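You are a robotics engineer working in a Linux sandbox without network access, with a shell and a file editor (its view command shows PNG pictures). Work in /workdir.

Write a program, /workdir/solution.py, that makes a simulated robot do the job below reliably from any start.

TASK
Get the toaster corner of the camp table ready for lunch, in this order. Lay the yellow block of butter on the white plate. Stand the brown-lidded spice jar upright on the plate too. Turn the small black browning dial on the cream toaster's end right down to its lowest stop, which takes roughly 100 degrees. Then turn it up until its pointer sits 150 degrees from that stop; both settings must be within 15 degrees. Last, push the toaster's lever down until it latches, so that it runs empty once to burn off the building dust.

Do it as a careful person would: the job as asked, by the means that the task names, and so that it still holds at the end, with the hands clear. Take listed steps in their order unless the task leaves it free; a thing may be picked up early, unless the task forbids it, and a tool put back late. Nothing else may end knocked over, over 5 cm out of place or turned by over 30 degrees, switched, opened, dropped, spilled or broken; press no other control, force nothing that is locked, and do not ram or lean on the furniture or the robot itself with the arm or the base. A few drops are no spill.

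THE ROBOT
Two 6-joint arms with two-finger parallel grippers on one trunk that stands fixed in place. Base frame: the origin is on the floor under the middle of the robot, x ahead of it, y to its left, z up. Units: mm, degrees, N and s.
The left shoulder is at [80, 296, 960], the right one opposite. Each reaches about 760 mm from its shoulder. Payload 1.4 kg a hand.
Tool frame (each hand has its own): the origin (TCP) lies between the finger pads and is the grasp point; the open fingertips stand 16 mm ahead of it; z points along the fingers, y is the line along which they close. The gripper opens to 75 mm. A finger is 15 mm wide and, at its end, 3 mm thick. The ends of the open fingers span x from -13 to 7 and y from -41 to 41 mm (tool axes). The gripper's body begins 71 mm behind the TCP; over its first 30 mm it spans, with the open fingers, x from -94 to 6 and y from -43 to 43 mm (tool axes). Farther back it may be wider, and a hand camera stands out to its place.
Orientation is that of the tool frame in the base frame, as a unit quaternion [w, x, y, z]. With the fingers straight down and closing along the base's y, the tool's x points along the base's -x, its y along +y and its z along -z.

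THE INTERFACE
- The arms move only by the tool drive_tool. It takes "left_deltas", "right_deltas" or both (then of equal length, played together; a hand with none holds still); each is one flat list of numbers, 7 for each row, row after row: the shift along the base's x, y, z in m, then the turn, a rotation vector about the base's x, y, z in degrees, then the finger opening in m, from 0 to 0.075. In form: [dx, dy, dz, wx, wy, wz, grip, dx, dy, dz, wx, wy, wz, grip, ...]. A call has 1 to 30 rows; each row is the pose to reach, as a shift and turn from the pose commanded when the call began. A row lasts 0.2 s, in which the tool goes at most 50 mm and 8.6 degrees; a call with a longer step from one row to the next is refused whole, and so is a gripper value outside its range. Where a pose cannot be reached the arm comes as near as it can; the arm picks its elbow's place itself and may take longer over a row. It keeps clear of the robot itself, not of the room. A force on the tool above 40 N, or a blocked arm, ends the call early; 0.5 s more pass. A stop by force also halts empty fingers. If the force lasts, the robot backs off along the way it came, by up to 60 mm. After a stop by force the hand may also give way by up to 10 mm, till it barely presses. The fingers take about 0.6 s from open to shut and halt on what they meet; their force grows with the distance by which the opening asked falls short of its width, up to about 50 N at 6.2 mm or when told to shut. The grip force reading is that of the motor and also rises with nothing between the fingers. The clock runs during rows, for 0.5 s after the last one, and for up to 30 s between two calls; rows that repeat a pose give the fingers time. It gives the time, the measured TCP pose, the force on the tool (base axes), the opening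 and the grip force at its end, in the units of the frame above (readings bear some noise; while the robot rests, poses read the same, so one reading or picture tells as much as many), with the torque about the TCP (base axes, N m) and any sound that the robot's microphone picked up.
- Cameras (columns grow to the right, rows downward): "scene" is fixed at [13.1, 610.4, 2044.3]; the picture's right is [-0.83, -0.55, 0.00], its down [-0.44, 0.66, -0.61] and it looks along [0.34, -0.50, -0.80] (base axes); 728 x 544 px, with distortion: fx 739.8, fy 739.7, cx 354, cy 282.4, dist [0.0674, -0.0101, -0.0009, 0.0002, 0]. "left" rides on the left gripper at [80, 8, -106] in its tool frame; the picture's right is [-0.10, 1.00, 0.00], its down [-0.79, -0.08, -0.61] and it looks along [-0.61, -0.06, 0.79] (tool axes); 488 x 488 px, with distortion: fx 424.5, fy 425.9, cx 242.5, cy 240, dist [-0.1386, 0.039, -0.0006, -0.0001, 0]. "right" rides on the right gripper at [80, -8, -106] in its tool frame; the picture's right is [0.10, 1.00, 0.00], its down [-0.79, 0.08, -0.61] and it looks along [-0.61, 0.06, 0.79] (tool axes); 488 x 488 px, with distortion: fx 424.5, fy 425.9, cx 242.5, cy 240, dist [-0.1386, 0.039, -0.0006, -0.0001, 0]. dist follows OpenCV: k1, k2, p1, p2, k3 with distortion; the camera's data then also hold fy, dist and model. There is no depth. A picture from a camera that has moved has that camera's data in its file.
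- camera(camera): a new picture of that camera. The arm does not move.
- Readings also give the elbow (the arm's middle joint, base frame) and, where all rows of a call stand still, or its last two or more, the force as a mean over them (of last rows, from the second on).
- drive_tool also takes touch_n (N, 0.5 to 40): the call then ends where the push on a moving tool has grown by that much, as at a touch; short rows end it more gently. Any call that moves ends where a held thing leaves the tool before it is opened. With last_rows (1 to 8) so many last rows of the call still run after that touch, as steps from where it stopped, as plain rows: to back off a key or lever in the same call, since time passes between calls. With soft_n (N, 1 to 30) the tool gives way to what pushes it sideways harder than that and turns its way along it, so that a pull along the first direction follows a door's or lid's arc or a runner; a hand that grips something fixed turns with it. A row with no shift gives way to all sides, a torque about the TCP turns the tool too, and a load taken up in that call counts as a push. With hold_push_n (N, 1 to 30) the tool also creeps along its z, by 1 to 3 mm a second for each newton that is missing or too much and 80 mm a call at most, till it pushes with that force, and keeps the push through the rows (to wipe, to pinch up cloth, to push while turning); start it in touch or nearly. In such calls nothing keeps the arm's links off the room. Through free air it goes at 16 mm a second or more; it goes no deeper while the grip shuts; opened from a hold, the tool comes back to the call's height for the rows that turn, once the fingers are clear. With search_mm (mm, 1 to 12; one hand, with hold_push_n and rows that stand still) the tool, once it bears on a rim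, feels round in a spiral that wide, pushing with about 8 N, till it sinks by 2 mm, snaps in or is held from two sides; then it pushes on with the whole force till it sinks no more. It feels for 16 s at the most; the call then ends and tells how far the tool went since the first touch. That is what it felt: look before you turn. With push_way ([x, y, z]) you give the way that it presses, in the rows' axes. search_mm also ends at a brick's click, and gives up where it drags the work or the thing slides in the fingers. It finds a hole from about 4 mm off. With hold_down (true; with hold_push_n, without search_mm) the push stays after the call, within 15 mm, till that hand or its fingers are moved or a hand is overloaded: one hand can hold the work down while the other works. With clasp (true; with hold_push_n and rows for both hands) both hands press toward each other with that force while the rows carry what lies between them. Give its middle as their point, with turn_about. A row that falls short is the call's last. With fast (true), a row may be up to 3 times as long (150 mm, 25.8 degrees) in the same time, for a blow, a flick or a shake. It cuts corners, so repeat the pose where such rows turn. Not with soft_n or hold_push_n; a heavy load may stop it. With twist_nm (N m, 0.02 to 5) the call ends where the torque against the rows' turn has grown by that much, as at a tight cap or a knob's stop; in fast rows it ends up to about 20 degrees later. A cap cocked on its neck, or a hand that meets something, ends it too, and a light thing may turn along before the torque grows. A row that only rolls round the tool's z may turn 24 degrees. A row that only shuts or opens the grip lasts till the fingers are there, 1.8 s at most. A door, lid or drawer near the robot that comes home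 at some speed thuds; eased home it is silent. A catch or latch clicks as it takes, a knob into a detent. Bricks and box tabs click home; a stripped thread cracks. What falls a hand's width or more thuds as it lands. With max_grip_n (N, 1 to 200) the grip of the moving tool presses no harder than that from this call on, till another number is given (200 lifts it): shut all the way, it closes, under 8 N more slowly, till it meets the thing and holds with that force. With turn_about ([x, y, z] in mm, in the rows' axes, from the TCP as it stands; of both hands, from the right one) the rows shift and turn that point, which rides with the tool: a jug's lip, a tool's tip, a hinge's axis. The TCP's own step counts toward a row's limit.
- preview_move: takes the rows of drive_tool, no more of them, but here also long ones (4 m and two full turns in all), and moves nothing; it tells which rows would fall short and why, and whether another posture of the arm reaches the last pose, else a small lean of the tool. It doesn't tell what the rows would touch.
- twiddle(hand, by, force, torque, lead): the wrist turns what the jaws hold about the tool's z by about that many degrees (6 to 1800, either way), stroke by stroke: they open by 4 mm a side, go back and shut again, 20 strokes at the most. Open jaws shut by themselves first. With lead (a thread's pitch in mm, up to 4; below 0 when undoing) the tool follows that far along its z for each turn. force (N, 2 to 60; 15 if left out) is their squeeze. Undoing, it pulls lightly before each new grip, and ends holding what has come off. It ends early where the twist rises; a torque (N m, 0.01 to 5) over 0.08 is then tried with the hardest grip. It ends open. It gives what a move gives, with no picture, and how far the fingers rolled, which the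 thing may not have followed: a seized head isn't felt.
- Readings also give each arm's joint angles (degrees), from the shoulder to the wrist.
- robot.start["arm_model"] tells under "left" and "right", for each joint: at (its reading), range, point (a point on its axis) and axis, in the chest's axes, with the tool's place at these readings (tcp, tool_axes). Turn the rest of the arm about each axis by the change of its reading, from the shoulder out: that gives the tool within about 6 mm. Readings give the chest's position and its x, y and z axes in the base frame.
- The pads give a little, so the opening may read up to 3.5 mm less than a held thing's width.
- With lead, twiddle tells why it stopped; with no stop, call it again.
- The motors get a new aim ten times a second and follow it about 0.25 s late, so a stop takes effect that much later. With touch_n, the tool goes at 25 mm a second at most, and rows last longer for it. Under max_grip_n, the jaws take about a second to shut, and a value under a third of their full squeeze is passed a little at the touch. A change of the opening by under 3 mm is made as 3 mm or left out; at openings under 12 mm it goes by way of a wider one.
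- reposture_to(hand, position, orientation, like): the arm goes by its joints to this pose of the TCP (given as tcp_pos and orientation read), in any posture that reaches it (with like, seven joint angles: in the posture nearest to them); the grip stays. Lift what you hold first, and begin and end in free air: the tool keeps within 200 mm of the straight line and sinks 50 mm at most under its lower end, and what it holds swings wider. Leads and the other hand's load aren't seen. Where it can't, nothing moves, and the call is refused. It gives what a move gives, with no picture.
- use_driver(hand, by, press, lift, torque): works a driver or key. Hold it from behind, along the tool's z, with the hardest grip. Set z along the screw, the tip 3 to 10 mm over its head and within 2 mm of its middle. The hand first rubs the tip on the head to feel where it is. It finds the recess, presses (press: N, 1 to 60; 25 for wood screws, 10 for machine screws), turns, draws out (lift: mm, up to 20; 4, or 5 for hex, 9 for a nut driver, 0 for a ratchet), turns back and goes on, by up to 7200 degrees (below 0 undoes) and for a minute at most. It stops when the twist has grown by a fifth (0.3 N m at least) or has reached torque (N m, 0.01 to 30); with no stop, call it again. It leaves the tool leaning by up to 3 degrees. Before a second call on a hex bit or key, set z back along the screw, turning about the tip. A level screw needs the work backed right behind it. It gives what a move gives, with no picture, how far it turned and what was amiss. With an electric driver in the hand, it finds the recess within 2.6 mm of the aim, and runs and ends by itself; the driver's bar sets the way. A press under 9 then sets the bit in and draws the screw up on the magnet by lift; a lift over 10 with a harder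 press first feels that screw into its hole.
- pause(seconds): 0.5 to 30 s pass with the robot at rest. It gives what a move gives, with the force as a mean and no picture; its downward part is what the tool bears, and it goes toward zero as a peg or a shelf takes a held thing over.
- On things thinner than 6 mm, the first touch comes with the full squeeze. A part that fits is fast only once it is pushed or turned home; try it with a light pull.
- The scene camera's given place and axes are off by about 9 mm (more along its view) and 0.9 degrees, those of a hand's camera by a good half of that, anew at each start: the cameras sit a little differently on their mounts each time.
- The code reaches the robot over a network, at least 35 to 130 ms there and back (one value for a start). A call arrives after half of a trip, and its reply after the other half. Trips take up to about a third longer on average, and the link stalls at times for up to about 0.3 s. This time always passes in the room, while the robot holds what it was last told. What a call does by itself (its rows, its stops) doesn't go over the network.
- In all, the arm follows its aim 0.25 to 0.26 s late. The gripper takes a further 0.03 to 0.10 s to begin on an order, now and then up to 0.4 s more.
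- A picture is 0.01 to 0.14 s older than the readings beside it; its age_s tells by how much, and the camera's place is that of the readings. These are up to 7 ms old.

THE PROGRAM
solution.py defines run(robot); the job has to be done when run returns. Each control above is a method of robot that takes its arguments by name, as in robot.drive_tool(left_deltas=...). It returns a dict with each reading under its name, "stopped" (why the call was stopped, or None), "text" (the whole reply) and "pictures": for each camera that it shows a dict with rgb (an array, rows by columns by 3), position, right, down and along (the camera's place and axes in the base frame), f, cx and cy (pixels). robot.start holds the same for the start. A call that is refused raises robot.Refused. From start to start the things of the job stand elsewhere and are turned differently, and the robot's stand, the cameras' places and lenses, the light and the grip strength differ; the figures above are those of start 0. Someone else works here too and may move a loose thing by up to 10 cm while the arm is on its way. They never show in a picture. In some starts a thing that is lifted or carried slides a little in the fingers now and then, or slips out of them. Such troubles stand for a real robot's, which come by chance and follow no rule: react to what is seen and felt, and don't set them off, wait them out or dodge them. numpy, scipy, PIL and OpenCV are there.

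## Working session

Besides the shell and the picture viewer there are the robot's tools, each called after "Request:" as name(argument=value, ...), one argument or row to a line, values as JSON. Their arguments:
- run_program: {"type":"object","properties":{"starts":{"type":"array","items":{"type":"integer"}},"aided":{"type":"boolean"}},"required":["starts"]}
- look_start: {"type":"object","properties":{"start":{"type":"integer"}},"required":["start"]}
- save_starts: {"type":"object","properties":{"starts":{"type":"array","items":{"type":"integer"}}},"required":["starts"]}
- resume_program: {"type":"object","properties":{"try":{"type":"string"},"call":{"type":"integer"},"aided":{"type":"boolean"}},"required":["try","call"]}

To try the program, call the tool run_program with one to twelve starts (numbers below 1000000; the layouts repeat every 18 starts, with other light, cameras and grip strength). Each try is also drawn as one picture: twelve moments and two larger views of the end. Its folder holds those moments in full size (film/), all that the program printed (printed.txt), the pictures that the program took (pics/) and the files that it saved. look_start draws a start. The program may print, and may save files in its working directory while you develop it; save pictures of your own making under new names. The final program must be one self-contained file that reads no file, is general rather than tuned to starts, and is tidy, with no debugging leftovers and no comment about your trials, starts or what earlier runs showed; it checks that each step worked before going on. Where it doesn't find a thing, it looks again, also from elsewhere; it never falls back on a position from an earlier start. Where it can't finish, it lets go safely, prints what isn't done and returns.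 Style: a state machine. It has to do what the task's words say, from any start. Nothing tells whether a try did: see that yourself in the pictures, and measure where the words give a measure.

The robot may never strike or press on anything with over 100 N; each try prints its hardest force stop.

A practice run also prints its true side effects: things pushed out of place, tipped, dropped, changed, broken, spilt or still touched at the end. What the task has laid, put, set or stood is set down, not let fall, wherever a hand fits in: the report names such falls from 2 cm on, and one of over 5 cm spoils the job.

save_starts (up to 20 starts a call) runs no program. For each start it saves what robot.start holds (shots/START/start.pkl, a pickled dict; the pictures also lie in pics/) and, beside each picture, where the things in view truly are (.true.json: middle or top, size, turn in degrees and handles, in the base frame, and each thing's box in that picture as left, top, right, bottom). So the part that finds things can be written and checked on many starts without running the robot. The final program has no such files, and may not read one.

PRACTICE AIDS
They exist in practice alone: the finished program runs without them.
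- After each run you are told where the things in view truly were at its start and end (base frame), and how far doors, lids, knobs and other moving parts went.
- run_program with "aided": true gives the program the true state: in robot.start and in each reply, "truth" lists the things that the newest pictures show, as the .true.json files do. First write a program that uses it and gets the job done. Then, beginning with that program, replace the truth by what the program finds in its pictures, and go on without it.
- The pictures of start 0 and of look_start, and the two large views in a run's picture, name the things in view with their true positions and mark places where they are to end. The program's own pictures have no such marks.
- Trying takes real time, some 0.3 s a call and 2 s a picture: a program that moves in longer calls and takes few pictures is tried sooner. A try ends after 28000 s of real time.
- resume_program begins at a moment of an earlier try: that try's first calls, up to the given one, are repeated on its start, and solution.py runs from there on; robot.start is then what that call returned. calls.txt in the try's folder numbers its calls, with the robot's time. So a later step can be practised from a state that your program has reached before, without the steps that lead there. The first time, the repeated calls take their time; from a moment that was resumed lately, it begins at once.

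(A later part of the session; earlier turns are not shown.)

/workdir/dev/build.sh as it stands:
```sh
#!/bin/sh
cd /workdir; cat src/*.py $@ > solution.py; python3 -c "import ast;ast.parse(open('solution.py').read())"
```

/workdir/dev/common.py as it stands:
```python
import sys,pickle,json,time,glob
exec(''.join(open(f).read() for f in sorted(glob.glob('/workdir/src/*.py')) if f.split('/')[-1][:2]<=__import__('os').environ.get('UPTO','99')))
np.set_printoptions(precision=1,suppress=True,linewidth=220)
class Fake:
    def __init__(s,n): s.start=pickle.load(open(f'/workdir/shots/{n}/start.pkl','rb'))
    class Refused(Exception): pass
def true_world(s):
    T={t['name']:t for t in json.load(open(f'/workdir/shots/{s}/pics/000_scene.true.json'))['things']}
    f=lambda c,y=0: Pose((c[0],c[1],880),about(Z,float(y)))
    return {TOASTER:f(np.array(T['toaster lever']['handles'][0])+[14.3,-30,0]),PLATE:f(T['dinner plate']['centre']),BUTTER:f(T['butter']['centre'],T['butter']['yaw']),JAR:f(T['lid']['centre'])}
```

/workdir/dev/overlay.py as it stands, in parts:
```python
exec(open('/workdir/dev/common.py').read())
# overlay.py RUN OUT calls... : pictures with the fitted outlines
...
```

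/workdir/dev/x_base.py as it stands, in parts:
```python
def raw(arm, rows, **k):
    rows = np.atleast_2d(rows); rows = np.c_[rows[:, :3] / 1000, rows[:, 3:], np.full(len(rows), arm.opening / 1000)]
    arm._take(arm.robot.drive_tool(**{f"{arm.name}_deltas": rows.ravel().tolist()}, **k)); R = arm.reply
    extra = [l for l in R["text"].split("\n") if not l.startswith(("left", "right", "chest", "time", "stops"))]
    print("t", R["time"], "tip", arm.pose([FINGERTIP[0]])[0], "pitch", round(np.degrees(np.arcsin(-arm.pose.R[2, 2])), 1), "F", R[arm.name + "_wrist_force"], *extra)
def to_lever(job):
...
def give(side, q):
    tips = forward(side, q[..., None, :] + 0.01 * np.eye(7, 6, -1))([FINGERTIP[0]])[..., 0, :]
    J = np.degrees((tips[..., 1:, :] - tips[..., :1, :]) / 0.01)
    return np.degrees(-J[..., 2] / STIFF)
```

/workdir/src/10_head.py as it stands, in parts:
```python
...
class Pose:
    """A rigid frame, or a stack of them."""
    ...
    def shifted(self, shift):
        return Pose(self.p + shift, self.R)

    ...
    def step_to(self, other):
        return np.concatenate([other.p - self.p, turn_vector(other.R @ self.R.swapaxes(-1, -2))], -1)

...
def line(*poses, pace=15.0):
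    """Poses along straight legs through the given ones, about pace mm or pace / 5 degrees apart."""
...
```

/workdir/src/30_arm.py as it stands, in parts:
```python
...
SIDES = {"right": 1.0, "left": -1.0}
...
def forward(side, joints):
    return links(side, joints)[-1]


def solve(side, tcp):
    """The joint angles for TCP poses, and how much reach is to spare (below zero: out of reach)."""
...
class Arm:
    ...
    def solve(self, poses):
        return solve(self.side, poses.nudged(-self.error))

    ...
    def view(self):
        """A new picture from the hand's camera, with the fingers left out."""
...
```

Request:
resume_program(
  try="006_start9",
  call=170,
)

```text
start 9: the program ran to its end; ended at 381 s after 27 calls; force stops 0; side effects: none; picture: runs/010_start9/film.png
truly, at the start (base frame, mm): butter middle [366.0, -152.0, 898.0], turned 36.0 degrees; dinner plate middle [460.0, 130.0, 892.0], turned 180.0 degrees; spice jar middle [482.0, -211.0, 930.0], turned -28.0 degrees; toaster browning dial middle [612.0, -80.0, 918.0], turned to 100.0 degrees (shut 0.0, open 250.0); toaster lever middle [721.0, -50.0, 1006.0], slid to -0.0 (shut 0.0, open 76.0); microwave power dial middle [330.0, 327.0, 1074.0], turned to 180.0 degrees (shut 0.0, open 180.0); microwave timer dial middle [330.0, 327.0, 977.0], turned to 0.0 degrees (shut 0.0, open 300.0); slice of bread middle [431.0, 431.0, 1157.0]; microwave door middle [358.0, 556.0, 1021.0], turned to 0.0 degrees (shut 0.0, open 100.0); slice of bread middle [431.0, 571.0, 1157.0]; lid middle [482.0, -211.0, 974.0], turned -28.0 degrees; green hand towel middle [639.0, -572.0, 913.0], its own corners [[768.0, -399.0, 913.0], [526.0, -396.0, 913.0], [517.0, -737.0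, 913.0], [760.0, -740.0, 913.0]], 100% lying open
truly, at the end (base frame, mm): butter middle [449.0, 151.0, 904.0], turned 40.0 degrees; dinner plate middle [460.0, 130.0, 892.0], turned 180.0 degrees; spice jar middle [485.0, 91.0, 936.0], turned -25.0 degrees; toaster browning dial middle [611.0, -79.0, 918.0], turned to 149.9 degrees (shut 0.0, open 250.0); toaster lever middle [721.0, -50.0, 1006.0], slid to -0.0 (shut 0.0, open 76.0); toaster cancel button middle [615.0, -19.0, 918.0], slid to -0.0 (shut 0.0, open 2.0); microwave timer dial middle [330.0, 327.0, 977.0], turned to 0.0 degrees (shut 0.0, open 300.0); microwave power dial middle [330.0, 327.0, 1074.0], turned to 180.0 degrees (shut 0.0, open 180.0); toaster middle [752.0, -50.0, 975.0], turned -90.0 degrees; lid middle [485.0, 91.0, 981.0], turned -25.0 degrees; microwave door middle [358.0, 556.0, 1021.0], turned to 0.0 degrees (shut 0.0, open 100.0); slice of bread middle [431.0, 431.0, 1157.0]; toaster plug middle [928.0, -230.0, 1020.0], turned -90.0 degrees; toaster cord middle [909.0, -193.0, 908.0]; slice of bread middle [431.0, 571.0, 1157.0]
truly, parts that move: toaster browning dial turns from 0 (shut) to 250 (open) degrees: 100 at the start, 100 to 149.9 on the way, 149.9 at the end; toaster lever slides from 0 (shut) to 76 (open) mm: -0 at the start, -0 to -0 on the way, -0 at the end; microwave power dial turns from 0 (shut) to 180 (open) degrees: 180 at the start, 180 to 180 on the way, 180 at the end; microwave timer dial turns from 0 (shut) to 300 (open) degrees: 0 at the start, 0 to 0 on the way, 0 at the end; microwave door turns from 0 (shut) to 100 (open) degrees: 0 at the start, 0 to 0 on the way, 0 at the end; toaster cancel button slides from 0 (shut) to 2 (open) mm: -0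 at the start, -0 to -0 on the way, -0 at the end
tip wanted [ 594.9  -75.4 1042. ] pitch 29.99999999999998
give [[-0.   4.1  3.   9.8 -2.4  0.1]
 [-0.   4.1  3.   9.8 -2.4  0.1]] spare 28.63252159616394
Traceback (most recent call last):
  File "solution.py", line 1135, in run
    try: globals().get("experiment", Job.run)(job)
         ~~~~~~~~~~~~~~~~~~~~~~~~~~~~~~~~~~~~^^^^^
  File "solution.py", line 1169, in experiment
    raw(arm, forward(arm.side, arm.aim).step_to(forward(arm.side, aims)))
    ~~~^^^^^^^^^^^^^^^^^^^^^^^^^^^^^^^^^^^^^^^^^^^^^^^^^^^^^^^^^^^^^^^^^^
  File "solution.py", line 1142, in raw
    arm._take(arm.robot.drive_tool(**{f"{arm.name}_deltas": rows.ravel().tolist()}, **k)); R = arm.reply
              ~~~~~~~~~~~~~~~~~~~~^^^^^^^^^^^^^^^^^^^^^^^^^^^^^^^^^^^^^^^^^^^^^^^^^^^^^^
  File "solution.py", line 1103, in call
    r = f(**kw); LOG.append(dict(call=name, kw=kw, reply=r)); return r
Refused: row 17 steps farther than a row can; nothing moved
```

```bash
cd /workdir; cat > dev/x_lever2.py <<'E'

def experiment(job):
    arm, hand = to_lever(job)
    down = np.linspace(0, 76, 11)[1:]; up = np.linspace(76, 0, 7)[1:]
    d = np.r_[0, 0, down, 76, 76, 76, 76, 76, 76, 76, up, 0, -8]
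    F = np.r_[1, 4, 4.5 + 0.125 * down, 16, 18, 18, 18, 15, 12, 9, 2 + 0.08 * up, 0, 0]
    q = arm.solve(hand.shifted(-np.outer(d, Z)))[0]
    aims = q + F[:, None] * give(arm.side, q) + arm.aim - arm.joints
    raw(arm, forward(arm.side, arm.aim).step_to(forward(arm.side, aims)))
    arm.view()
E
dev/build.sh dev/rec.py dev/x_base.py dev/x_lever2.py
```

```text
(no output)
```

Request:
resume_program(
  try="006_start9",
  call=170,
)

```text
start 9: the program ran to its end; ended at 380 s after 23 calls; force stops 1, the hardest at 40 N; side effects: toaster lever is still touched; picture: runs/011_start9/film.png
truly, at the start (base frame, mm): butter middle [366.0, -152.0, 898.0], turned 36.0 degrees; dinner plate middle [460.0, 130.0, 892.0], turned 180.0 degrees; spice jar middle [482.0, -211.0, 930.0], turned -28.0 degrees; toaster browning dial middle [612.0, -80.0, 918.0], turned to 100.0 degrees (shut 0.0, open 250.0); toaster lever middle [721.0, -50.0, 1006.0], slid to -0.0 (shut 0.0, open 76.0); microwave power dial middle [330.0, 327.0, 1074.0], turned to 180.0 degrees (shut 0.0, open 180.0); microwave timer dial middle [330.0, 327.0, 977.0], turned to 0.0 degrees (shut 0.0, open 300.0); slice of bread middle [431.0, 431.0, 1157.0]; microwave door middle [358.0, 556.0, 1021.0], turned to 0.0 degrees (shut 0.0, open 100.0); slice of bread middle [431.0, 571.0, 1157.0]; lid middle [482.0, -211.0, 974.0], turned -28.0 degrees; green hand towel middle [639.0, -572.0, 913.0], its own corners [[768.0, -399.0, 913.0], [526.0, -396.0, 913.0], [517.0, -737.0, 913.0], [760.0, -740.0, 913.0]], 100% lying open
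truly, at the end (base frame, mm): butter middle [449.0, 151.0, 904.0], turned 40.0 degrees; dinner plate middle [460.0, 130.0, 892.0], turned 180.0 degrees; spice jar middle [485.0, 91.0, 936.0], turned -25.0 degrees; toaster browning dial middle [611.0, -79.0, 918.0], turned to 149.9 degrees (shut 0.0, open 250.0); toaster lever middle [721.0, -50.0, 932.0], slid to 74.6 (shut 0.0, open 76.0); toaster cancel button middle [615.0, -19.0, 918.0], slid to -0.0 (shut 0.0, open 2.0); toaster middle [752.0, -50.0, 975.0], turned -90.0 degrees; microwave timer dial middle [330.0, 327.0, 977.0], turned to 0.0 degrees (shut 0.0, open 300.0); lid middle [485.0, 91.0, 981.0], turned -25.0 degrees; microwave power dial middle [330.0, 327.0, 1074.0], turned to 180.0 degrees (shut 0.0, open 180.0); microwave door middle [358.0, 556.0, 1021.0], turned to 0.0 degrees (shut 0.0, open 100.0); slice of bread middle [431.0, 431.0, 1157.0]; toaster cord middle [909.0, -193.0, 908.0]; toaster plug middle [928.0, -230.0, 1020.0], turned -90.0 degrees; slice of bread middle [431.0, 571.0, 1157.0]
truly, parts that move: toaster browning dial turns from 0 (shut) to 250 (open) degrees: 100 at the start, 100 to 149.9 on the way, 149.9 at the end; toaster lever slides from 0 (shut) to 76 (open) mm: -0 at the start, -0 to 75.4 on the way, 74.6 at the end; microwave power dial turns from 0 (shut) to 180 (open) degrees: 180 at the start, 180 to 180 on the way, 180 at the end; microwave timer dial turns from 0 (shut) to 300 (open) degrees: 0 at the start, 0 to 0 on the way, 0 at the end; microwave door turns from 0 (shut) to 100 (open) degrees: 0 at the start, 0 to 0 on the way, 0 at the end; toaster cancel button slides from 0 (shut) to 2 (open) mm: -0 at the start, -0 to -0 on the way, -0 at the end
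tip wanted [ 594.9  -75.4 1042. ] pitch 29.99999999999998
t 379.4 tip [596.1 -72.8 967.7] pitch 31.1 F [1.3, 1.9, 1.0] stopped in row 12 (right hand): the force on the tool passed its limit at 40 N (the readings are from after the stop); the commanded pose is now the measured one
```

```bash
cd /workdir; python3 - <<'E'
import pickle,numpy as np
np.set_printoptions(precision=1,suppress=True,linewidth=200)
L=pickle.load(open('runs/011_start9/log.pkl','rb'))
for e in L[-3:-1]:
    print(np.array(e['kw']['right_deltas']).reshape(-1,7)[:14]*[1000,1000,1000,1,1,1,1000]); print(e['reply']['text']); print([k for k in e['reply']])
E
COLS=1 python3 dev/overlay.py runs/011_start9 /tmp/o.png 20
```

```text
[[  7.   -4.5  -3.9  -0.5   0.   -0.2   0. ]
 [ 12.1  -5.   -7.8  -0.6   0.1  -0.2   0. ]
 [ 17.3  -5.5 -11.8  -0.6   0.1  -0.3   0. ]
 [ 22.5  -6.  -15.7  -0.7   0.1  -0.3   0. ]]
time: 376.6
left_tcp_pos: [174.0, 299.3, 987.7]
left_orientation: [0.139, 0.004, 0.99, -0.004]
left_wrist_force: [1.3, -0.6, 0.9]
left_ft_torque: [0.02, -0.05, 0.02]
left_opening: 75.0
left_finger_force: 0.0
left_joint angles: [-0.3, -40.7, 0.0, 128.2, 76.5, 89.4, -0.7]
left_elbow: [-91.9, 298.9, 1159.9]
right_tcp_pos: [595.6, -51.8, 1066.9]
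right_orientation: [0.495, -0.017, 0.869, -0.018]
right_wrist_force: [-8.3, -3.9, -3.8]
right_ft_torque: [-0.02, 0.05, -0.08]
right_opening: 0.0
right_finger_force: 42.7
right_joint angles: [31.4, 37.6, 0.0, 51.8, 35.6, 117.5, 14.7]
right_elbow: [215.0, -206.2, 1169.0]
right joints allow a turn about the tool's z of: [100.0, -130.0]
chest position: [0.0, 0.1, 960.1]
chest axes: [[1.0, 0.0, 0.0], [0.0, 1.0, 0.0], [0.0, 0.0, 1.0]]
['stopped', 'text', 'time', 'left_tcp_pos', 'left_orientation', 'left_wrist_force', 'left_ft_torque', 'left_opening', 'left_finger_force', 'left_joint angles', 'left_elbow', 'right_tcp_pos', 'right_orientation', 'right_wrist_force', 'right_ft_torque', 'right_opening', 'right_finger_force', 'right_joint angles', 'right_elbow', "right joints allow a turn about the tool's z of", 'chest position', 'chest axes', 'pictures']
[[  -1.6    1.2  -16.8   -0.4    1.4    0.1    0. ]
 [ -10.    -1.7  -43.7   -2.6    6.     0.6    0. ]
 [ -15.1   -3.6  -63.9   -3.7    8.2    0.9    0. ]
 [ -19.    -5.2  -79.7   -4.4    9.7    1.     0. ]
 [ -23.1   -7.   -95.2   -5.    11.1    1.2    0. ]
 [ -27.5   -9.  -110.7   -5.7   12.6    1.3    0. ]
 [ -32.2  -11.1 -126.    -6.4   14.     1.5    0. ]
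 [ -37.2  -13.4 -141.1   -7.1   15.5    1.6    0. ]
 [ -42.4  -15.8 -156.    -7.7   17.     1.7    0. ]
 [ -47.9  -18.4 -170.7   -8.4   18.4    1.9    0. ]
 [ -53.7  -21.2 -185.2   -9.1   19.9    2.     0. ]
 [ -59.7  -24.1 -199.4   -9.7   21.4    2.1    0. ]
 [ -70.4  -29.1 -213.3  -11.1   24.5    2.3    0. ]
 [ -81.7  -34.3 -226.4  -12.5   27.6    2.5    0. ]]
time: 379.4
left_tcp_pos: [174.1, 299.1, 987.5]
left_orientation: [0.138, 0.004, 0.99, -0.005]
left_wrist_force: [0.2, -0.1, 0.4]
left_ft_torque: [0.02, 0.03, -0.02]
left_opening: 75.0
left_finger_force: 0.1
left_joint angles: [-0.3, -40.6, 0.0, 128.2, 76.5, 89.3, -0.6]
left_elbow: [-91.9, 298.9, 1159.9]
right_tcp_pos: [597.9, -47.2, 985.2]
right_orientation: [0.487, -0.02, 0.873, -0.019]
right_wrist_force: [1.3, 1.9, 1.0]
right_ft_torque: [0.08, -0.12, -0.05]
right_opening: 0.0
right_finger_force: 0.0
right_joint angles: [31.6, 37.6, 0.0, 69.8, 18.8, 117.2, 14.9]
right_elbow: [213.9, -205.1, 1169.0]
right joints allow a turn about the tool's z of: [100.0, -130.0]
chest position: [0.0, 0.1, 960.1]
chest axes: [[1.0, 0.0, 0.0], [0.0, 1.0, 0.0], [0.0, 0.0, 1.0]]
stops so far: 1, the hardest at 40 N
stopped in row 12 (right hand): the force on the tool passed its limit at 40 N (the readings are from after the stop); the commanded pose is now the measured one
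['stopped', 'text', 'time', 'left_tcp_pos', 'left_orientation', 'left_wrist_force', 'left_ft_torque', 'left_opening', 'left_finger_force', 'left_joint angles', 'left_elbow', 'right_tcp_pos', 'right_orientation', 'right_wrist_force', 'right_ft_torque', 'right_opening', 'right_finger_force', 'right_joint angles', 'right_elbow', "right joints allow a turn about the tool's z of", 'chest position', 'chest axes', 'stops so far', 'stopped in row 12 (right hand)', 'pictures']
```

View /workdir/runs/011_start9/film.png

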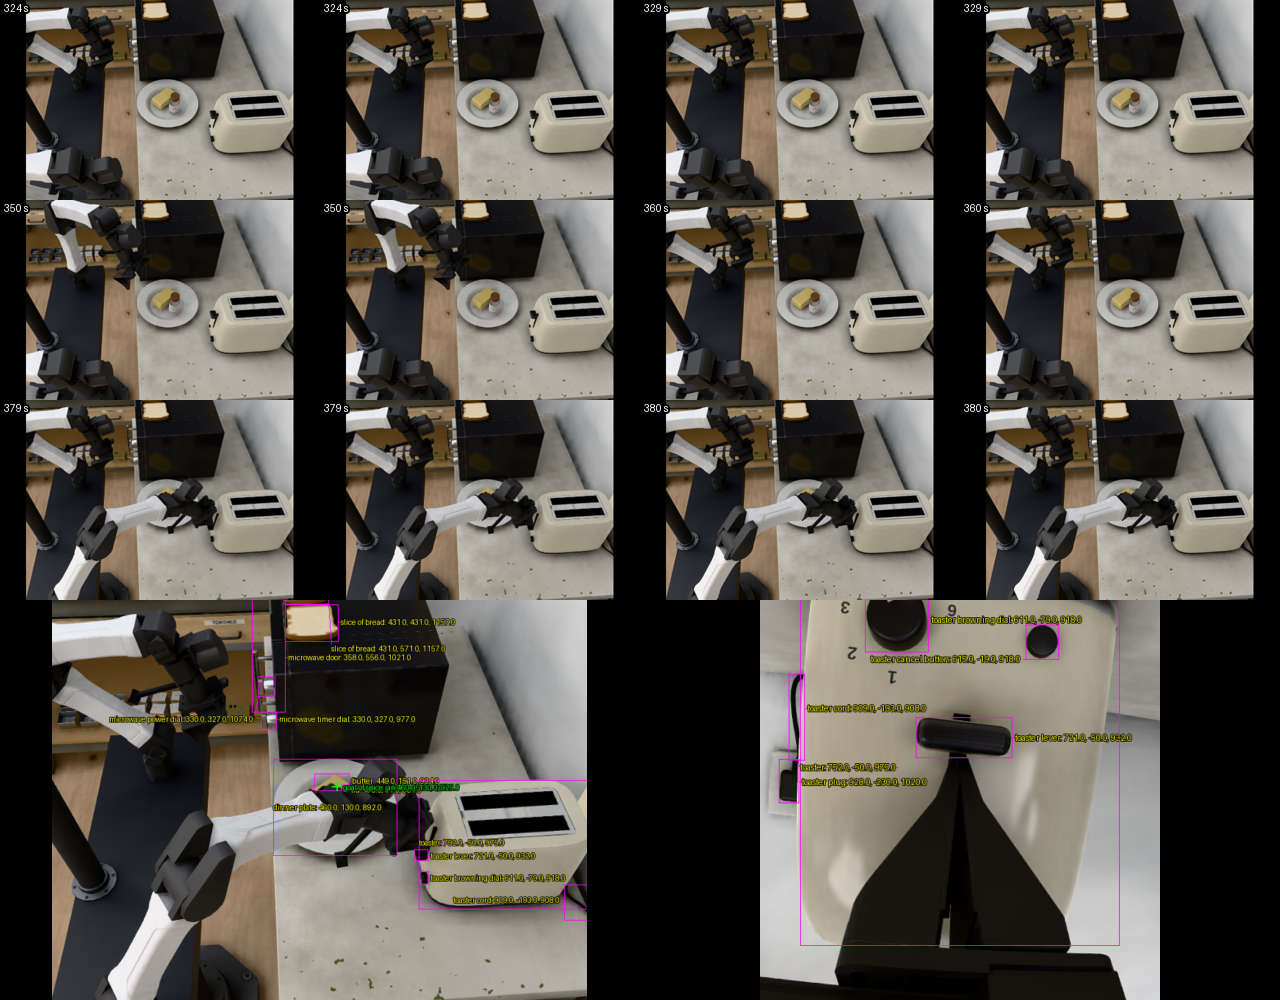

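```bash
cd /workdir; cat > dev/x_lever2.py <<'E'

def experiment(job):
    arm, hand = to_lever(job)
    down = np.r_[np.linspace(0, 50, 6)[1:], np.linspace(50, 76, 14)[1:]]
    d = np.r_[0, 0, down, 76, 76, 76, 76, 76, 76, 60, 40, 15, -8]
    F = np.r_[1, 4, 4.5 + 0.11 * down, 13.3, 13.3, 10, 7, 4, 1, 0, 0, 0, 0]
    q = arm.solve(hand.shifted(-np.outer(d, Z)))[0]
    aims = q + F[:, None] * give(arm.side, q) + arm.aim - arm.joints
    raw(arm, forward(arm.side, arm.aim).step_to(forward(arm.side, aims)))
    arm.view()
E
dev/build.sh dev/rec.py dev/x_base.py dev/x_lever2.py
```

```text
(no output)
```

Request:
resume_program(
  try="006_start9",
  call=170,
)

```text
start 9: the program ran to its end; ended at 383 s after 22 calls; force stops 0; side effects: none; picture: runs/012_start9/film.png
truly, at the start (base frame, mm): butter middle [366.0, -152.0, 898.0], turned 36.0 degrees; dinner plate middle [460.0, 130.0, 892.0], turned 180.0 degrees; spice jar middle [482.0, -211.0, 930.0], turned -28.0 degrees; toaster browning dial middle [612.0, -80.0, 918.0], turned to 100.0 degrees (shut 0.0, open 250.0); toaster lever middle [721.0, -50.0, 1006.0], slid to -0.0 (shut 0.0, open 76.0); microwave power dial middle [330.0, 327.0, 1074.0], turned to 180.0 degrees (shut 0.0, open 180.0); microwave timer dial middle [330.0, 327.0, 977.0], turned to 0.0 degrees (shut 0.0, open 300.0); slice of bread middle [431.0, 431.0, 1157.0]; microwave door middle [358.0, 556.0, 1021.0], turned to 0.0 degrees (shut 0.0, open 100.0); slice of bread middle [431.0, 571.0, 1157.0]; lid middle [482.0, -211.0, 974.0], turned -28.0 degrees; green hand towel middle [639.0, -572.0, 913.0], its own corners [[768.0, -399.0, 913.0], [526.0, -396.0, 913.0], [517.0, -737.0, 913.0], [760.0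, -740.0, 913.0]], 100% lying open
truly, at the end (base frame, mm): butter middle [449.0, 151.0, 904.0], turned 40.0 degrees; dinner plate middle [460.0, 130.0, 892.0], turned 180.0 degrees; spice jar middle [485.0, 91.0, 936.0], turned -25.0 degrees; toaster browning dial middle [611.0, -79.0, 918.0], turned to 149.9 degrees (shut 0.0, open 250.0); toaster lever middle [721.0, -50.0, 931.0], slid to 75.4 (shut 0.0, open 76.0); toaster cancel button middle [615.0, -19.0, 918.0], slid to -0.0 (shut 0.0, open 2.0); microwave timer dial middle [330.0, 327.0, 977.0], turned to 0.0 degrees (shut 0.0, open 300.0); microwave power dial middle [330.0, 327.0, 1074.0], turned to 180.0 degrees (shut 0.0, open 180.0); toaster middle [752.0, -50.0, 975.0], turned -90.0 degrees; lid middle [485.0, 91.0, 981.0], turned -25.0 degrees; microwave door middle [358.0, 556.0, 1021.0], turned to 0.0 degrees (shut 0.0, open 100.0); slice of bread middle [431.0, 431.0, 1157.0]; toaster plug middle [928.0, -230.0, 1020.0], turned -90.0 degrees; toaster cord middle [909.0, -193.0, 908.0]; slice of bread middle [431.0, 571.0, 1157.0]
truly, parts that move: toaster browning dial turns from 0 (shut) to 250 (open) degrees: 100 at the start, 100 to 149.9 on the way, 149.9 at the end; toaster lever slides from 0 (shut) to 76 (open) mm: -0 at the start, -0 to 75.4 on the way, 75.4 at the end; microwave power dial turns from 0 (shut) to 180 (open) degrees: 180 at the start, 180 to 180 on the way, 180 at the end; microwave timer dial turns from 0 (shut) to 300 (open) degrees: 0 at the start, 0 to 0 on the way, 0 at the end; microwave door turns from 0 (shut) to 100 (open) degrees: 0 at the start, 0 to 0 on the way, 0 at the end; toaster cancel button slides from 0 (shut) to 2 (open) mm: -0 at the start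, -0 to -0 on the way, -0 at the end
tip wanted [ 594.9  -75.4 1042. ] pitch 29.99999999999998
t 382.7 tip [ 599.1  -73.9 1054. ] pitch 29.0 F [-8.6, -5.6, -4.3]
```

```bash
cd /workdir; cat > dev/t_play.py <<'E'
exec(open('/workdir/dev/common.py').read())
import matplotlib; matplotlib.use('Agg'); import matplotlib.pyplot as plt
fig,ax=plt.subplots(3,6,figsize=(20,11))
for run,mk,last in (('006_start9','o',171),('006_start4','x',999),('012_start9','+',18)):
    L=pickle.load(open(f'runs/{run}/log.pkl','rb'))[:last]; prev={}
    for e in L:
        if 'aim' not in e: continue
        h=e['arm']; s=SIDES[h]; R=e['reply']; w,x,y,z=R[h+'_orientation']
        q=solve(s,Pose(R[h+'_tcp_pos'],Rotation.from_quat([x,y,z,w]).as_matrix()))[0]
        if h in prev and R[h+'_opening']>30 and R[h+'_finger_force']<2:
            q0,a0=prev[h]
            for j in range(6):
                c='r' if h=='right' else 'b'
                ax[0,j].plot(np.arcsinh((q-q0)[j]*3),(e['aim']-q)[j],c+mk,ms=3)
                if abs(e['aim']-a0).max()<6:
                    ax[1,j].plot((e['aim']-q0)[j],(q-q0)[j],c+mk,ms=3)
                    ax[2,j].plot((e['want']-q0)[j],(q-q0)[j],c+mk,ms=3)
        prev[h]=q,e['aim']
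for j in range(6):
    ax[0,j].set_title(f'J{j+1} lag vs asinh(3 dq)'); ax[0,j].set_ylim(-2.2,2.2)
    ax[1,j].set_title('dq vs aim-q0'); ax[2,j].set_title('dq vs wanted')
    for r in (1,2): ax[r,j].set_xlim(-3,3); ax[r,j].set_ylim(-3,3); ax[r,j].plot([-3,3],[-3,3],'k',lw=.3)
for a in ax.ravel(): a.grid()
plt.tight_layout(); plt.savefig('/tmp/o.png',dpi=80)
E
python3 dev/t_play.py
```

```text
Traceback (most recent call last):
  File "/workdir/dev/t_play.py", line 2, in <module>
    import matplotlib; matplotlib.use('Agg'); import matplotlib.pyplot as plt
    ^^^^^^^^^^^^^^^^^
ModuleNotFoundError: No module named 'matplotlib'
```

View /tmp/o.png

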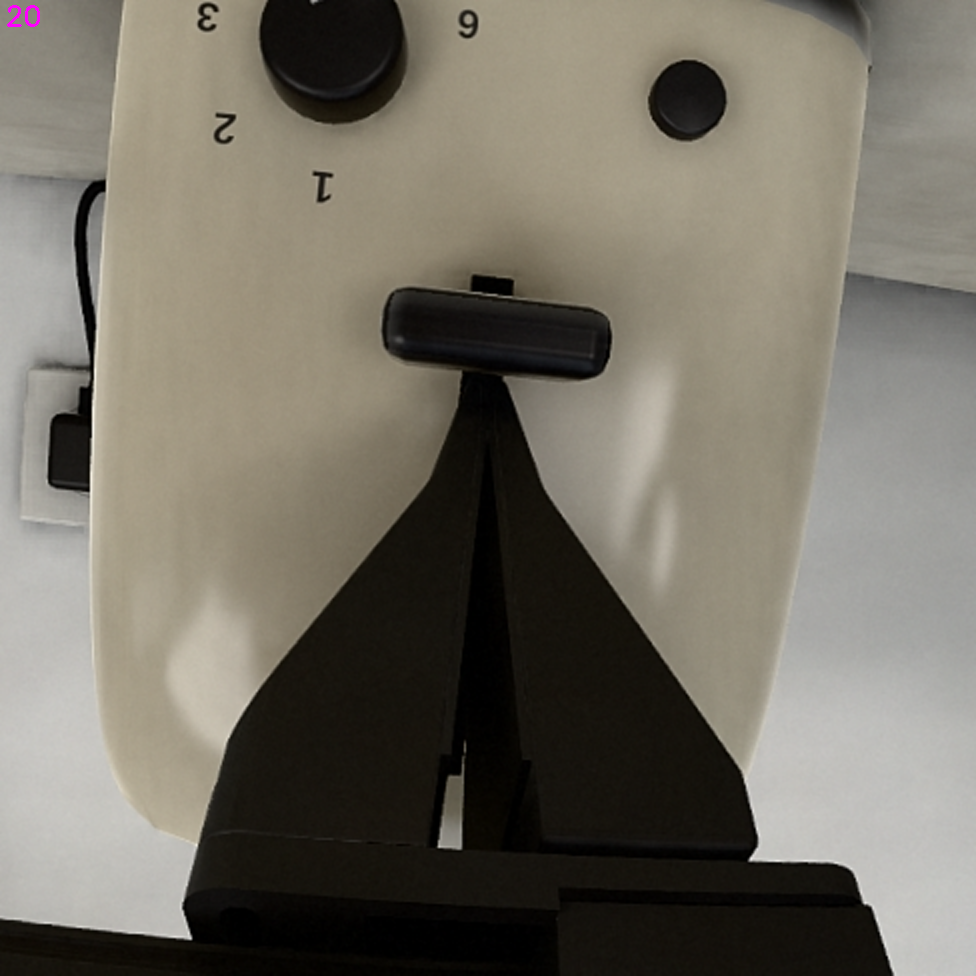

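```bash
cd /workdir; cat > dev/t_play.py <<'E'
exec(open('/workdir/dev/common.py').read())
S=270; M=np.full((3*S,6*S,3),255,np.uint8)
def pt(r,j,x,y,lim): return int(j*S+S/2+np.clip(x/lim[0],-1,1)*S*.48),int(r*S+S/2-np.clip(y/lim[1],-1,1)*S*.48)
LIM=[(6,2.2),(3,3),(3,3)]
for r in range(3):
  for j in range(6):
    for k in range(-6,7):
        cv2.line(M,pt(r,j,k,-9,LIM[r]),pt(r,j,k,9,LIM[r]),(0,0,0) if k==0 else (220,220,220)); cv2.line(M,pt(r,j,-9,k,LIM[r]),pt(r,j,9,k,LIM[r]),(0,0,0) if k==0 else (220,220,220))
    if r: cv2.line(M,pt(r,j,-3,-3,LIM[r]),pt(r,j,3,3,LIM[r]),(180,180,180))
    cv2.putText(M,f'J{j+1} '+['lag/asinh3dq','dq/aim-q0','dq/wanted'][r],(j*S+8,r*S+18),0,.45,(0,0,0))
cols=[(0,0,255),(255,0,0),(0,160,0),(200,0,200),(0,160,200),(120,120,0)]
for n,run in enumerate(sys.argv[1:]):
    run,_,last=run.partition(':')
    L=pickle.load(open(f'runs/{run}/log.pkl','rb'))[:int(last or 9999)]; prev={}
    for e in L:
        if 'aim' not in e: continue
        h=e['arm']; s=SIDES[h]; R=e['reply']; w,x,y,z=R[h+'_orientation']
        q=solve(s,Pose(R[h+'_tcp_pos'],Rotation.from_quat([x,y,z,w]).as_matrix()))[0]
        if h in prev and R[h+'_opening']>30 and R[h+'_finger_force']<2:
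            q0,a0=prev[h]; c=cols[(2*n+(h=='left'))%6]
            for j in range(6):
                cv2.circle(M,pt(0,j,np.arcsinh((q-q0)[j]*3),(e['aim']-q)[j],LIM[0]),2,c,-1)
                if abs(e['aim']-a0).max()<6:
                    cv2.circle(M,pt(1,j,(e['aim']-q0)[j],(q-q0)[j],LIM[1]),2,c,-1)
                    cv2.circle(M,pt(2,j,(e['want']-q0)[j],(q-q0)[j],LIM[2]),2,c,-1)
        prev[h]=q,e['aim']
cv2.imwrite('/tmp/o.png',M)
E
python3 dev/t_play.py 006_start9:171 006_start4
```

```text
(no output)
```

View /tmp/o.png

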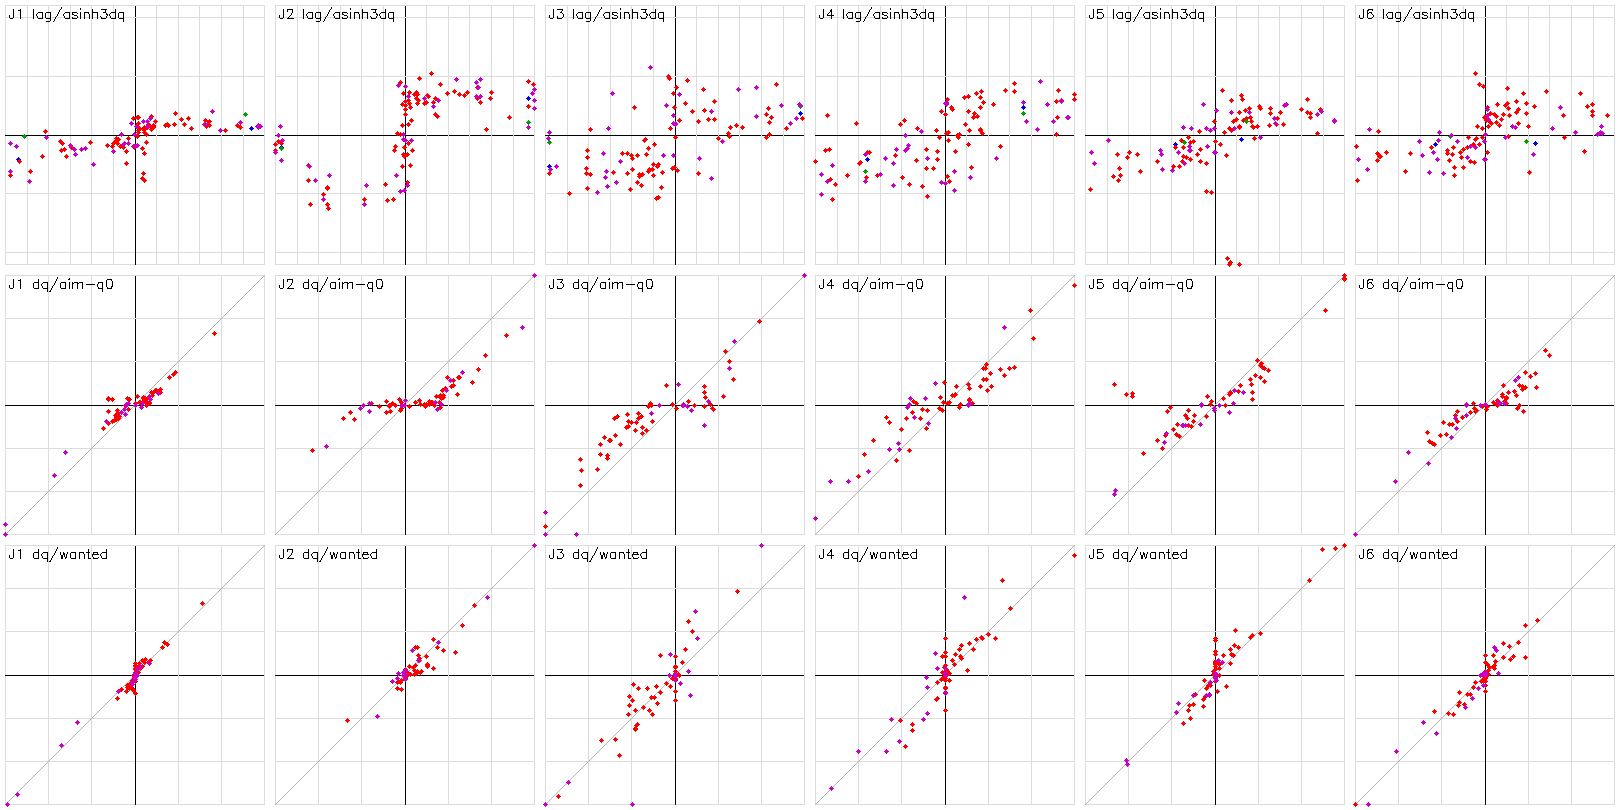

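```bash
cd /workdir; sed -n 82,165p runs/006_start9/notes.txt | sed 's/dq \[[^]]*\]//; s/array//' | cut -c1-175
```

```text
[60] == DIAL_DOWN
[62]  r t156 n58 at [ 537. -129.  946.] off [ 2.  -1.4 -0.3 -0.5 -0.3 -0. ]  strain [-0.1  0.3 -0.1 -0.  -0.4  0.1] F [-2. -0.  1.] gap 75.0 0.1
[63]   locate dark 3 (([607.4, -88.4, 880.1]), -1.5, [1.0, 0.87])
[63]   correct right by [ 3.3  0.  -1.  -1.1 -1.3  1.1] error [-11.2 -15.    3.1   1.8   0.2   0.5]
[64]  r t158 n5 at [ 573. -104.  926.] off [-2.1 -0.8 -2.2 -0.2  0.1  0.4]  strain [-0.1  0.1 -0.3  0.1 -0.1  0.5] F [-5. -2.  2.] gap 42.0 0.1
[65]  r t159 n1 at [ 574. -103.  927.] off [-0.7  0.1 -0.9  0.2  0.3 -0.1]  strain [-0.1  0.1 -0.5  0.2 -0.2  0.2] F [-3. -2.  1.] gap 42.0 0.2
[66]   locate dark 3 (([610.7, -87.2, 879.9]), -0.6, [0.92, 0.93])
[66]   correct right by [ 0.6 -1.1 -0.1 -0.1 -0.3  0. ] error [-10.6 -16.1   3.    1.7  -0.1   0.5]
[66]   pointer 101.25275504660925
[67]  r t161 n8 at [591. -92. 919.] off [ 0.7 -1.9  0.5 -0.3 -0.1  0.2]  strain [ 0.1  0.  -0.1 -0.2 -0.   0.5] F [1. 1. 1.] gap 42.0 0.0
[68]   locate dark 3 (([612.1, -89.3, 880.2]), -1.4, [0.82, 0.99])
[68]   correct right by [-0.6  0.8 -0.2 -0.3 -0.1  0.8] error [-11.3 -15.2   2.8   1.4  -0.2   1.4]
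[68]   pointer 100.11077226930223
[69]  r t162 n1 at [594. -90. 921.] off [-0.4  0.9  1.9  0.3 -0.2  0.1]  strain [-0.1  0.  -0.1  0.  -0.2  0.1] F [-7. -2.  1.] gap 42.0 0.1
[70]  r t163 n1 at [596. -93. 919.] off [ 1.3 -2.   0.1  0.   0.  -0.1]  strain [ 0.1 -0.1  0.1 -0.1 -0.1  0.1] F [-6. -1.  2.] gap 42.0 0.1
[71]  r t164 n1 at [594. -90. 918.] off [-0.8  0.6 -1.1 -0.2  0.1  0. ]  strain [ 0.  -0.  -0.  -0.2 -0.2  0.2] F [ 2.  0. -0.] gap 42.0 0.1
[72]  r t167 n8 at [594. -89. 919.] off [-0.4  1.2  1.7  0.2 -0.6  0.2]  strain [-0.1 -0.1 -0.2  0.7 -0.1  0.1] F [ 1. -1. -1.] gap 23.2 11.3
[73]  r t170 n12 at [593. -90. 921.] off [-2.3 -0.2  1.2  0.2  0.7  0.4]  strain [ 0.1  0.3 -0.1 -0.5  0.6 -0. ] F [-4. -2. -1.] gap 23.2 11.3
[74]  r t171 n2 at [594. -90. 923.] off [ 1.5 -0.1  2.1 -0.1 -0.1 -0.1]  strain [ 0.1  0.3  0.5 -1.   0.4  0.1] F [-2. -2. -2.] gap 42.3 0.0
[75]   locate dark 3 (([608.4, -88.9, 880.7]), -0.3, [0.53, 0.95])
[75]   correct right by [ 3.3  0.  -0.7  0.8  0.2 -0.2] error [ -8.  -15.2   2.1   2.2   0.1   1.2]
[75]   pointer 73.73545253276171
[76]  r t174 n12 at [588. -93. 915.] off [-1.5 -2.  -3.5 -0.2 -0.2 -0.5]  strain [ 0.1  0.  -0.3  0.2 -0.3  0.1] F [1. 1. 2.] gap 42.3 0.0
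[77]  r t175 n1 at [592. -91. 921.] off [ 1.6 -0.2  1.8  0.1  0.2  0. ]  strain [ 0.1  0.1  0.3 -0.7 -0.2  0.1] F [-7. -1.  1.] gap 42.3 0.1
[78]   locate dark 3 (([614.4, -88. , 879.4]), -1.1, [0.84, 0.98])
[78]   correct right by [-2.9 -0.1  0.6 -0.7 -0.   0.5] error [-10.8 -15.3   2.7   1.4   0.    1.7]
[78]   pointer 71.8542305075273
[79]  r t176 n1 at [593. -91. 920.] off [-1.5 -0.   0.9  0.1 -0.4  0.1]  strain [-0.   0.1  0.   0.1 -0.2 -0.1] F [-5. -1.  1.] gap 42.3 0.0
[80]  r t177 n1 at [595. -91. 919.] off [-0.1 -0.1 -0.3 -0.   0.1 -0.1]  strain [-0.   0.1 -0.   0.  -0.3 -0.1] F [-4. -2.  2.] gap 42.3 0.1
[81]  r t181 n8 at [595. -90. 919.] off [ 0.3  0.3  0.4  0.2 -0.1  0.2]  strain [ 0.  -0.   0.1  0.2  0.  -0.2] F [-4. -1.  0.] gap 23.2 10.8
[82]  r t184 n12 at [593. -89. 920.] off [-2.2  0.5  0.   0.6  0.1  0.6]  strain [ 0.2  0.2 -0.5  0.6  0.9 -0.4] F [-3. -2. -1.] gap 23.2 10.3 heard: click
[83]  r t185 n2 at [594. -89. 921.] off [ 1.   0.1  0.9 -0.7 -0.2 -0.3]  strain [-0.   0.2 -0.1  0.2  0.2  0. ] F [-3. -1. -0.] gap 42.3 0.1
[84]   locate dark 3 (([608.6, -88.6, 880.5]), -0.1, [0.48, 0.97])
[84]   correct right by [ 2.9 -0.  -0.5  0.6 -0.1 -0.4] error [ -8.  -15.3   2.1   2.   -0.    1.3]
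[84]   pointer 50.96705869643589
[85]  r t188 n12 at [589. -93. 915.] off [-1.1 -2.1 -3.6 -0.6  0.7 -0.1]  strain [ 0.1  0.2 -0.1 -0.6 -0.   0.3] F [1. 1. 4.] gap 42.3 0.1
[86]  r t189 n1 at [592. -88. 922.] off [ 1.2  2.2  2.7  0.2 -0.6  0.3]  strain [-0.1  0.1  0.3 -0.3  0.1  0.3] F [-4. -2. -0.] gap 42.3 0.1
[87]  r t190 n1 at [589. -92. 915.] off [-1.7 -1.7 -3.8  0.   0.7 -0.3]  strain [ 0.   0.1 -0.3 -0.3 -0.1  0. ] F [ 6.  1. -3.] gap 42.3 0.0
[88]  r t191 n1 at [591. -90. 919.] off [ 0.1  1.  -0.4 -0.   0.1  0.2]  strain [-0.1 -0.  -0.1 -0.5 -0.   0. ] F [-6. -1.  1.] gap 42.3 0.0
[89]   locate dark 3 (([613.9, -85.8, 879.9]), -0.6, [0.82, 0.99])
[89]   correct right by [-2.4 -2.2  0.1 -0.6 -0.   0.1] error [-10.4 -17.5   2.2   1.4  -0.1   1.4]
[89]   pointer 50.23633343285857
[90]  r t192 n1 at [595. -93. 925.] off [ 0.1 -2.1  5.9  0.1 -0.8  0.2]  strain [ 0.1  0.4 -0.  -0.4  0.2  0.2] F [-5. -1.  1.] gap 42.3 0.0
[91]  r t192 n1 at [595. -91. 917.] off [ 0.4 -0.7 -1.8 -0.   0.2 -0.3]  strain [ 0.1  0.3 -0.  -0.4 -0.   0.1] F [-3. -1.  2.] gap 42.3 0.0
[92]  r t193 n1 at [594. -90. 918.] off [-0.8  0.7 -0.5 -0.   0.1  0.3]  strain [ 0.1  0.2 -0.  -0.6  0.3  0.2] F [-1. -1.  0.] gap 42.3 0.0
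[93]  r t197 n8 at [594. -89. 919.] off [ 0.2  1.2  0.3 -0.1  0.   0.3]  strain [ 0.   0.2  0.3 -1.   0.4  0.3] F [-0. -1. -0.] gap 23.2 11.8
[94]  r t200 n12 at [593. -90. 919.] off [-2.  -0.6 -0.9  0.3  0.6  0.1]  strain [ 0.1  0.4  0.  -1.3  0.8 -0. ] F [ 2. -0. -0.] gap 23.2 11.1
[95]  r t201 n2 at [594. -91. 920.] off [ 1.2 -0.7  0.6 -0.1 -0.3 -0.4]  strain [ 0.1  0.4 -0.  -1.   0.3 -0.1] F [-0. -1. -0.] gap 42.1 0.0
[96]   locate dark 3 (([608.8, -90.7, 880.3]), -0.5, [0.48, 0.96])
[96]   correct right by [ 2.7  1.9 -0.3  0.7  0.1 -0. ] error [ -7.7 -15.6   2.    2.1   0.    1.3]
[96]   pointer 22.69173415026385
[97]  r t204 n12 at [589. -91. 918.] off [-0.5 -0.7 -0.9 -0.3 -0.4 -0.5]  strain [-0.1  0.3 -0.4 -0.3 -0.5  0.1] F [0. 0. 2.] gap 42.1 0.1
[98]   locate dark 3 (([614.9, -88.6, 879.3]), -0.9, [0.83, 0.99])
[98]   correct right by [-3.4  0.6  0.7 -0.7  0.   0.4] error [-11.1 -15.    2.7   1.4   0.    1.7]
[98]   pointer 21.541479935858884
[99]  r t205 n1 at [595. -91. 920.] off [ 0.2 -0.6  0.7 -0.3 -0.4  0.3]  strain [ 0.   0.1 -0.  -0.4 -0.2  0.5] F [-7. -0.  2.] gap 42.1 0.2
[100]  r t209 n8 at [595. -91. 919.] off [ 0.4  0.3 -0.3  0.5  0.6  0. ]  strain [ 0.1 -0.   0.3 -0.8 -0.  -0.1] F [-3. -1.  0.] gap 23.7 11.7
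[101]  r t212 n12 at [593. -89. 921.] off [-2.   0.5  0.7  0.6  0.4  0.5]  strain [ 0.2  0.2  0.1 -1.   0.8 -0.4] F [-7. -4. -0.] gap 23.5 10.8 heard: click
[102]  r t213 n2 at [594. -89. 922.] off [ 1.   0.6  0.9 -0.4 -0.5 -0.4]  strain [-0.1  0.3  0.1 -0.7 -0.  -0.2] F [-1. -1. -1.] gap 41.4 0.1
[103]   locate dark 3 (([608.7, -88.3, 880.9]), -0.1, [0.5, 0.96])
[103]   correct right by [ 2.9 -0.5 -0.8  0.7  0.2 -0.4] error [ -8.2 -15.4   1.8   2.    0.2   1.3]
[103]   pointer -0.2858237984403501
[104]  r t216 n12 at [589. -92. 917.] off [-1.1 -1.8 -2.3 -0.6 -0.2 -0.1]  strain [-0.   0.1 -0.2 -0.4 -0.4  0.2] F [-0.  1.  1.] gap 41.4 0.1
[105]  r t217 n1 at [592. -89. 919.] off [ 0.8  1.1 -0.2  0.2 -0.2  0.3]  strain [-0.  -0.2  0.   0.  -0.1  0.1] F [-6. -1.  1.] gap 41.4 0.1
[106]   locate dark 3 (([613.9, -88.1, 878.8]), -0.9, [0.85, 0.99])
[106]   correct right by [-2.5  0.1  1.2 -0.6 -0.1  0.3] error [-10.7 -15.4   3.    1.4   0.1   1.7]
[106]   pointer -0.7673455721750918
[107]  r t218 n1 at [595. -91. 923.] off [ 0.1 -0.6  3.5  0.  -0.3  0.4]  strain [ 0.1 -0.1  0.3 -0.1  0.2  0.3] F [-5. -1.  1.] gap 41.4 0.0
[108]  r t219 n1 at [595. -89. 920.] off [ 0.2  1.2  0.7 -0.  -0.1  0. ]  strain [-0.1 -0.1  0.4 -0.1  0.1  0.3] F [ 0. -1.  2.] gap 41.4 0.1
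[109]  r t223 n8 at [596. -90. 920.] off [ 0.6 -0.8  0.1 -0.  -0.1 -0.3]  strain [-0.  -0.1  0.3  0.1 -0.1  0.3] F [-2. -1.  0.] gap 23.7 11.1
[110]  r t226 n12 at [594. -90. 921.] off [-0.6  0.3  0.9  0.9  0.2  0.1]  strain [ 0.1  0.   0.1  0.5  0.6 -0.4] F [-2. -1. -0.] gap 23.7 11.3
[111]  r t227 n2 at [594. -90. 921.] off [ 0.1 -0.5  0.  -0.4  0.3 -0.1]  strain [ 0.1  0.1  0.4 -0.4  0.3 -0.2] F [-1. -2. -2.] gap 41.7 0.0
[112]   locate dark 3 (([610. , -87.9, 880.6]), 0.1, [0.65, 0.97])
[112]   correct right by [ 1.7 -0.7 -0.6  0.7  0.3 -0.6] error [ -8.9 -16.1   2.4   2.1   0.4   1.1]
[112]   pointer -0.010127925244441295
[112] == DIAL_UP
[113]   locate dark 3 (([611.7, -88.2, 880. ]), -0.4, [0.65, 0.97])
[113]   correct right by [-0.1 -0.1  0.  -0.   0.1 -0.1] error [ -9.1 -16.2   2.5   2.1   0.5   1. ]
[113]   pointer -0.08504739915825836
[114]  r t229 n4 at [588. -91. 914.] off [-1.6 -0.9 -6.1 -0.5  0.2 -0.2]  strain [-0.  -0.5 -0.   0.3 -0.1 -0.1] F [ 1. -2. -3.] gap 41.7 0.1
[115]  r t230 n1 at [591. -91. 921.] off [-0.  -1.5  1.2  0.  -0.1 -0.1]  strain [ 0.1 -0.2 -0.2  0.3 -0.1 -0. ] F [-1.  1. -2.] gap 41.7 0.1
[116]   locate dark 3 (([611.4, -91. , 880.9]), -0.7, [0.43, 0.96])
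[116]   correct right by [ 0.1  2.7 -0.8 -0.2  0.1  0.2] error [ -8.9 -13.5   1.6   1.9   0.6   1.2]
[116]   pointer -0.6887101920394838
```

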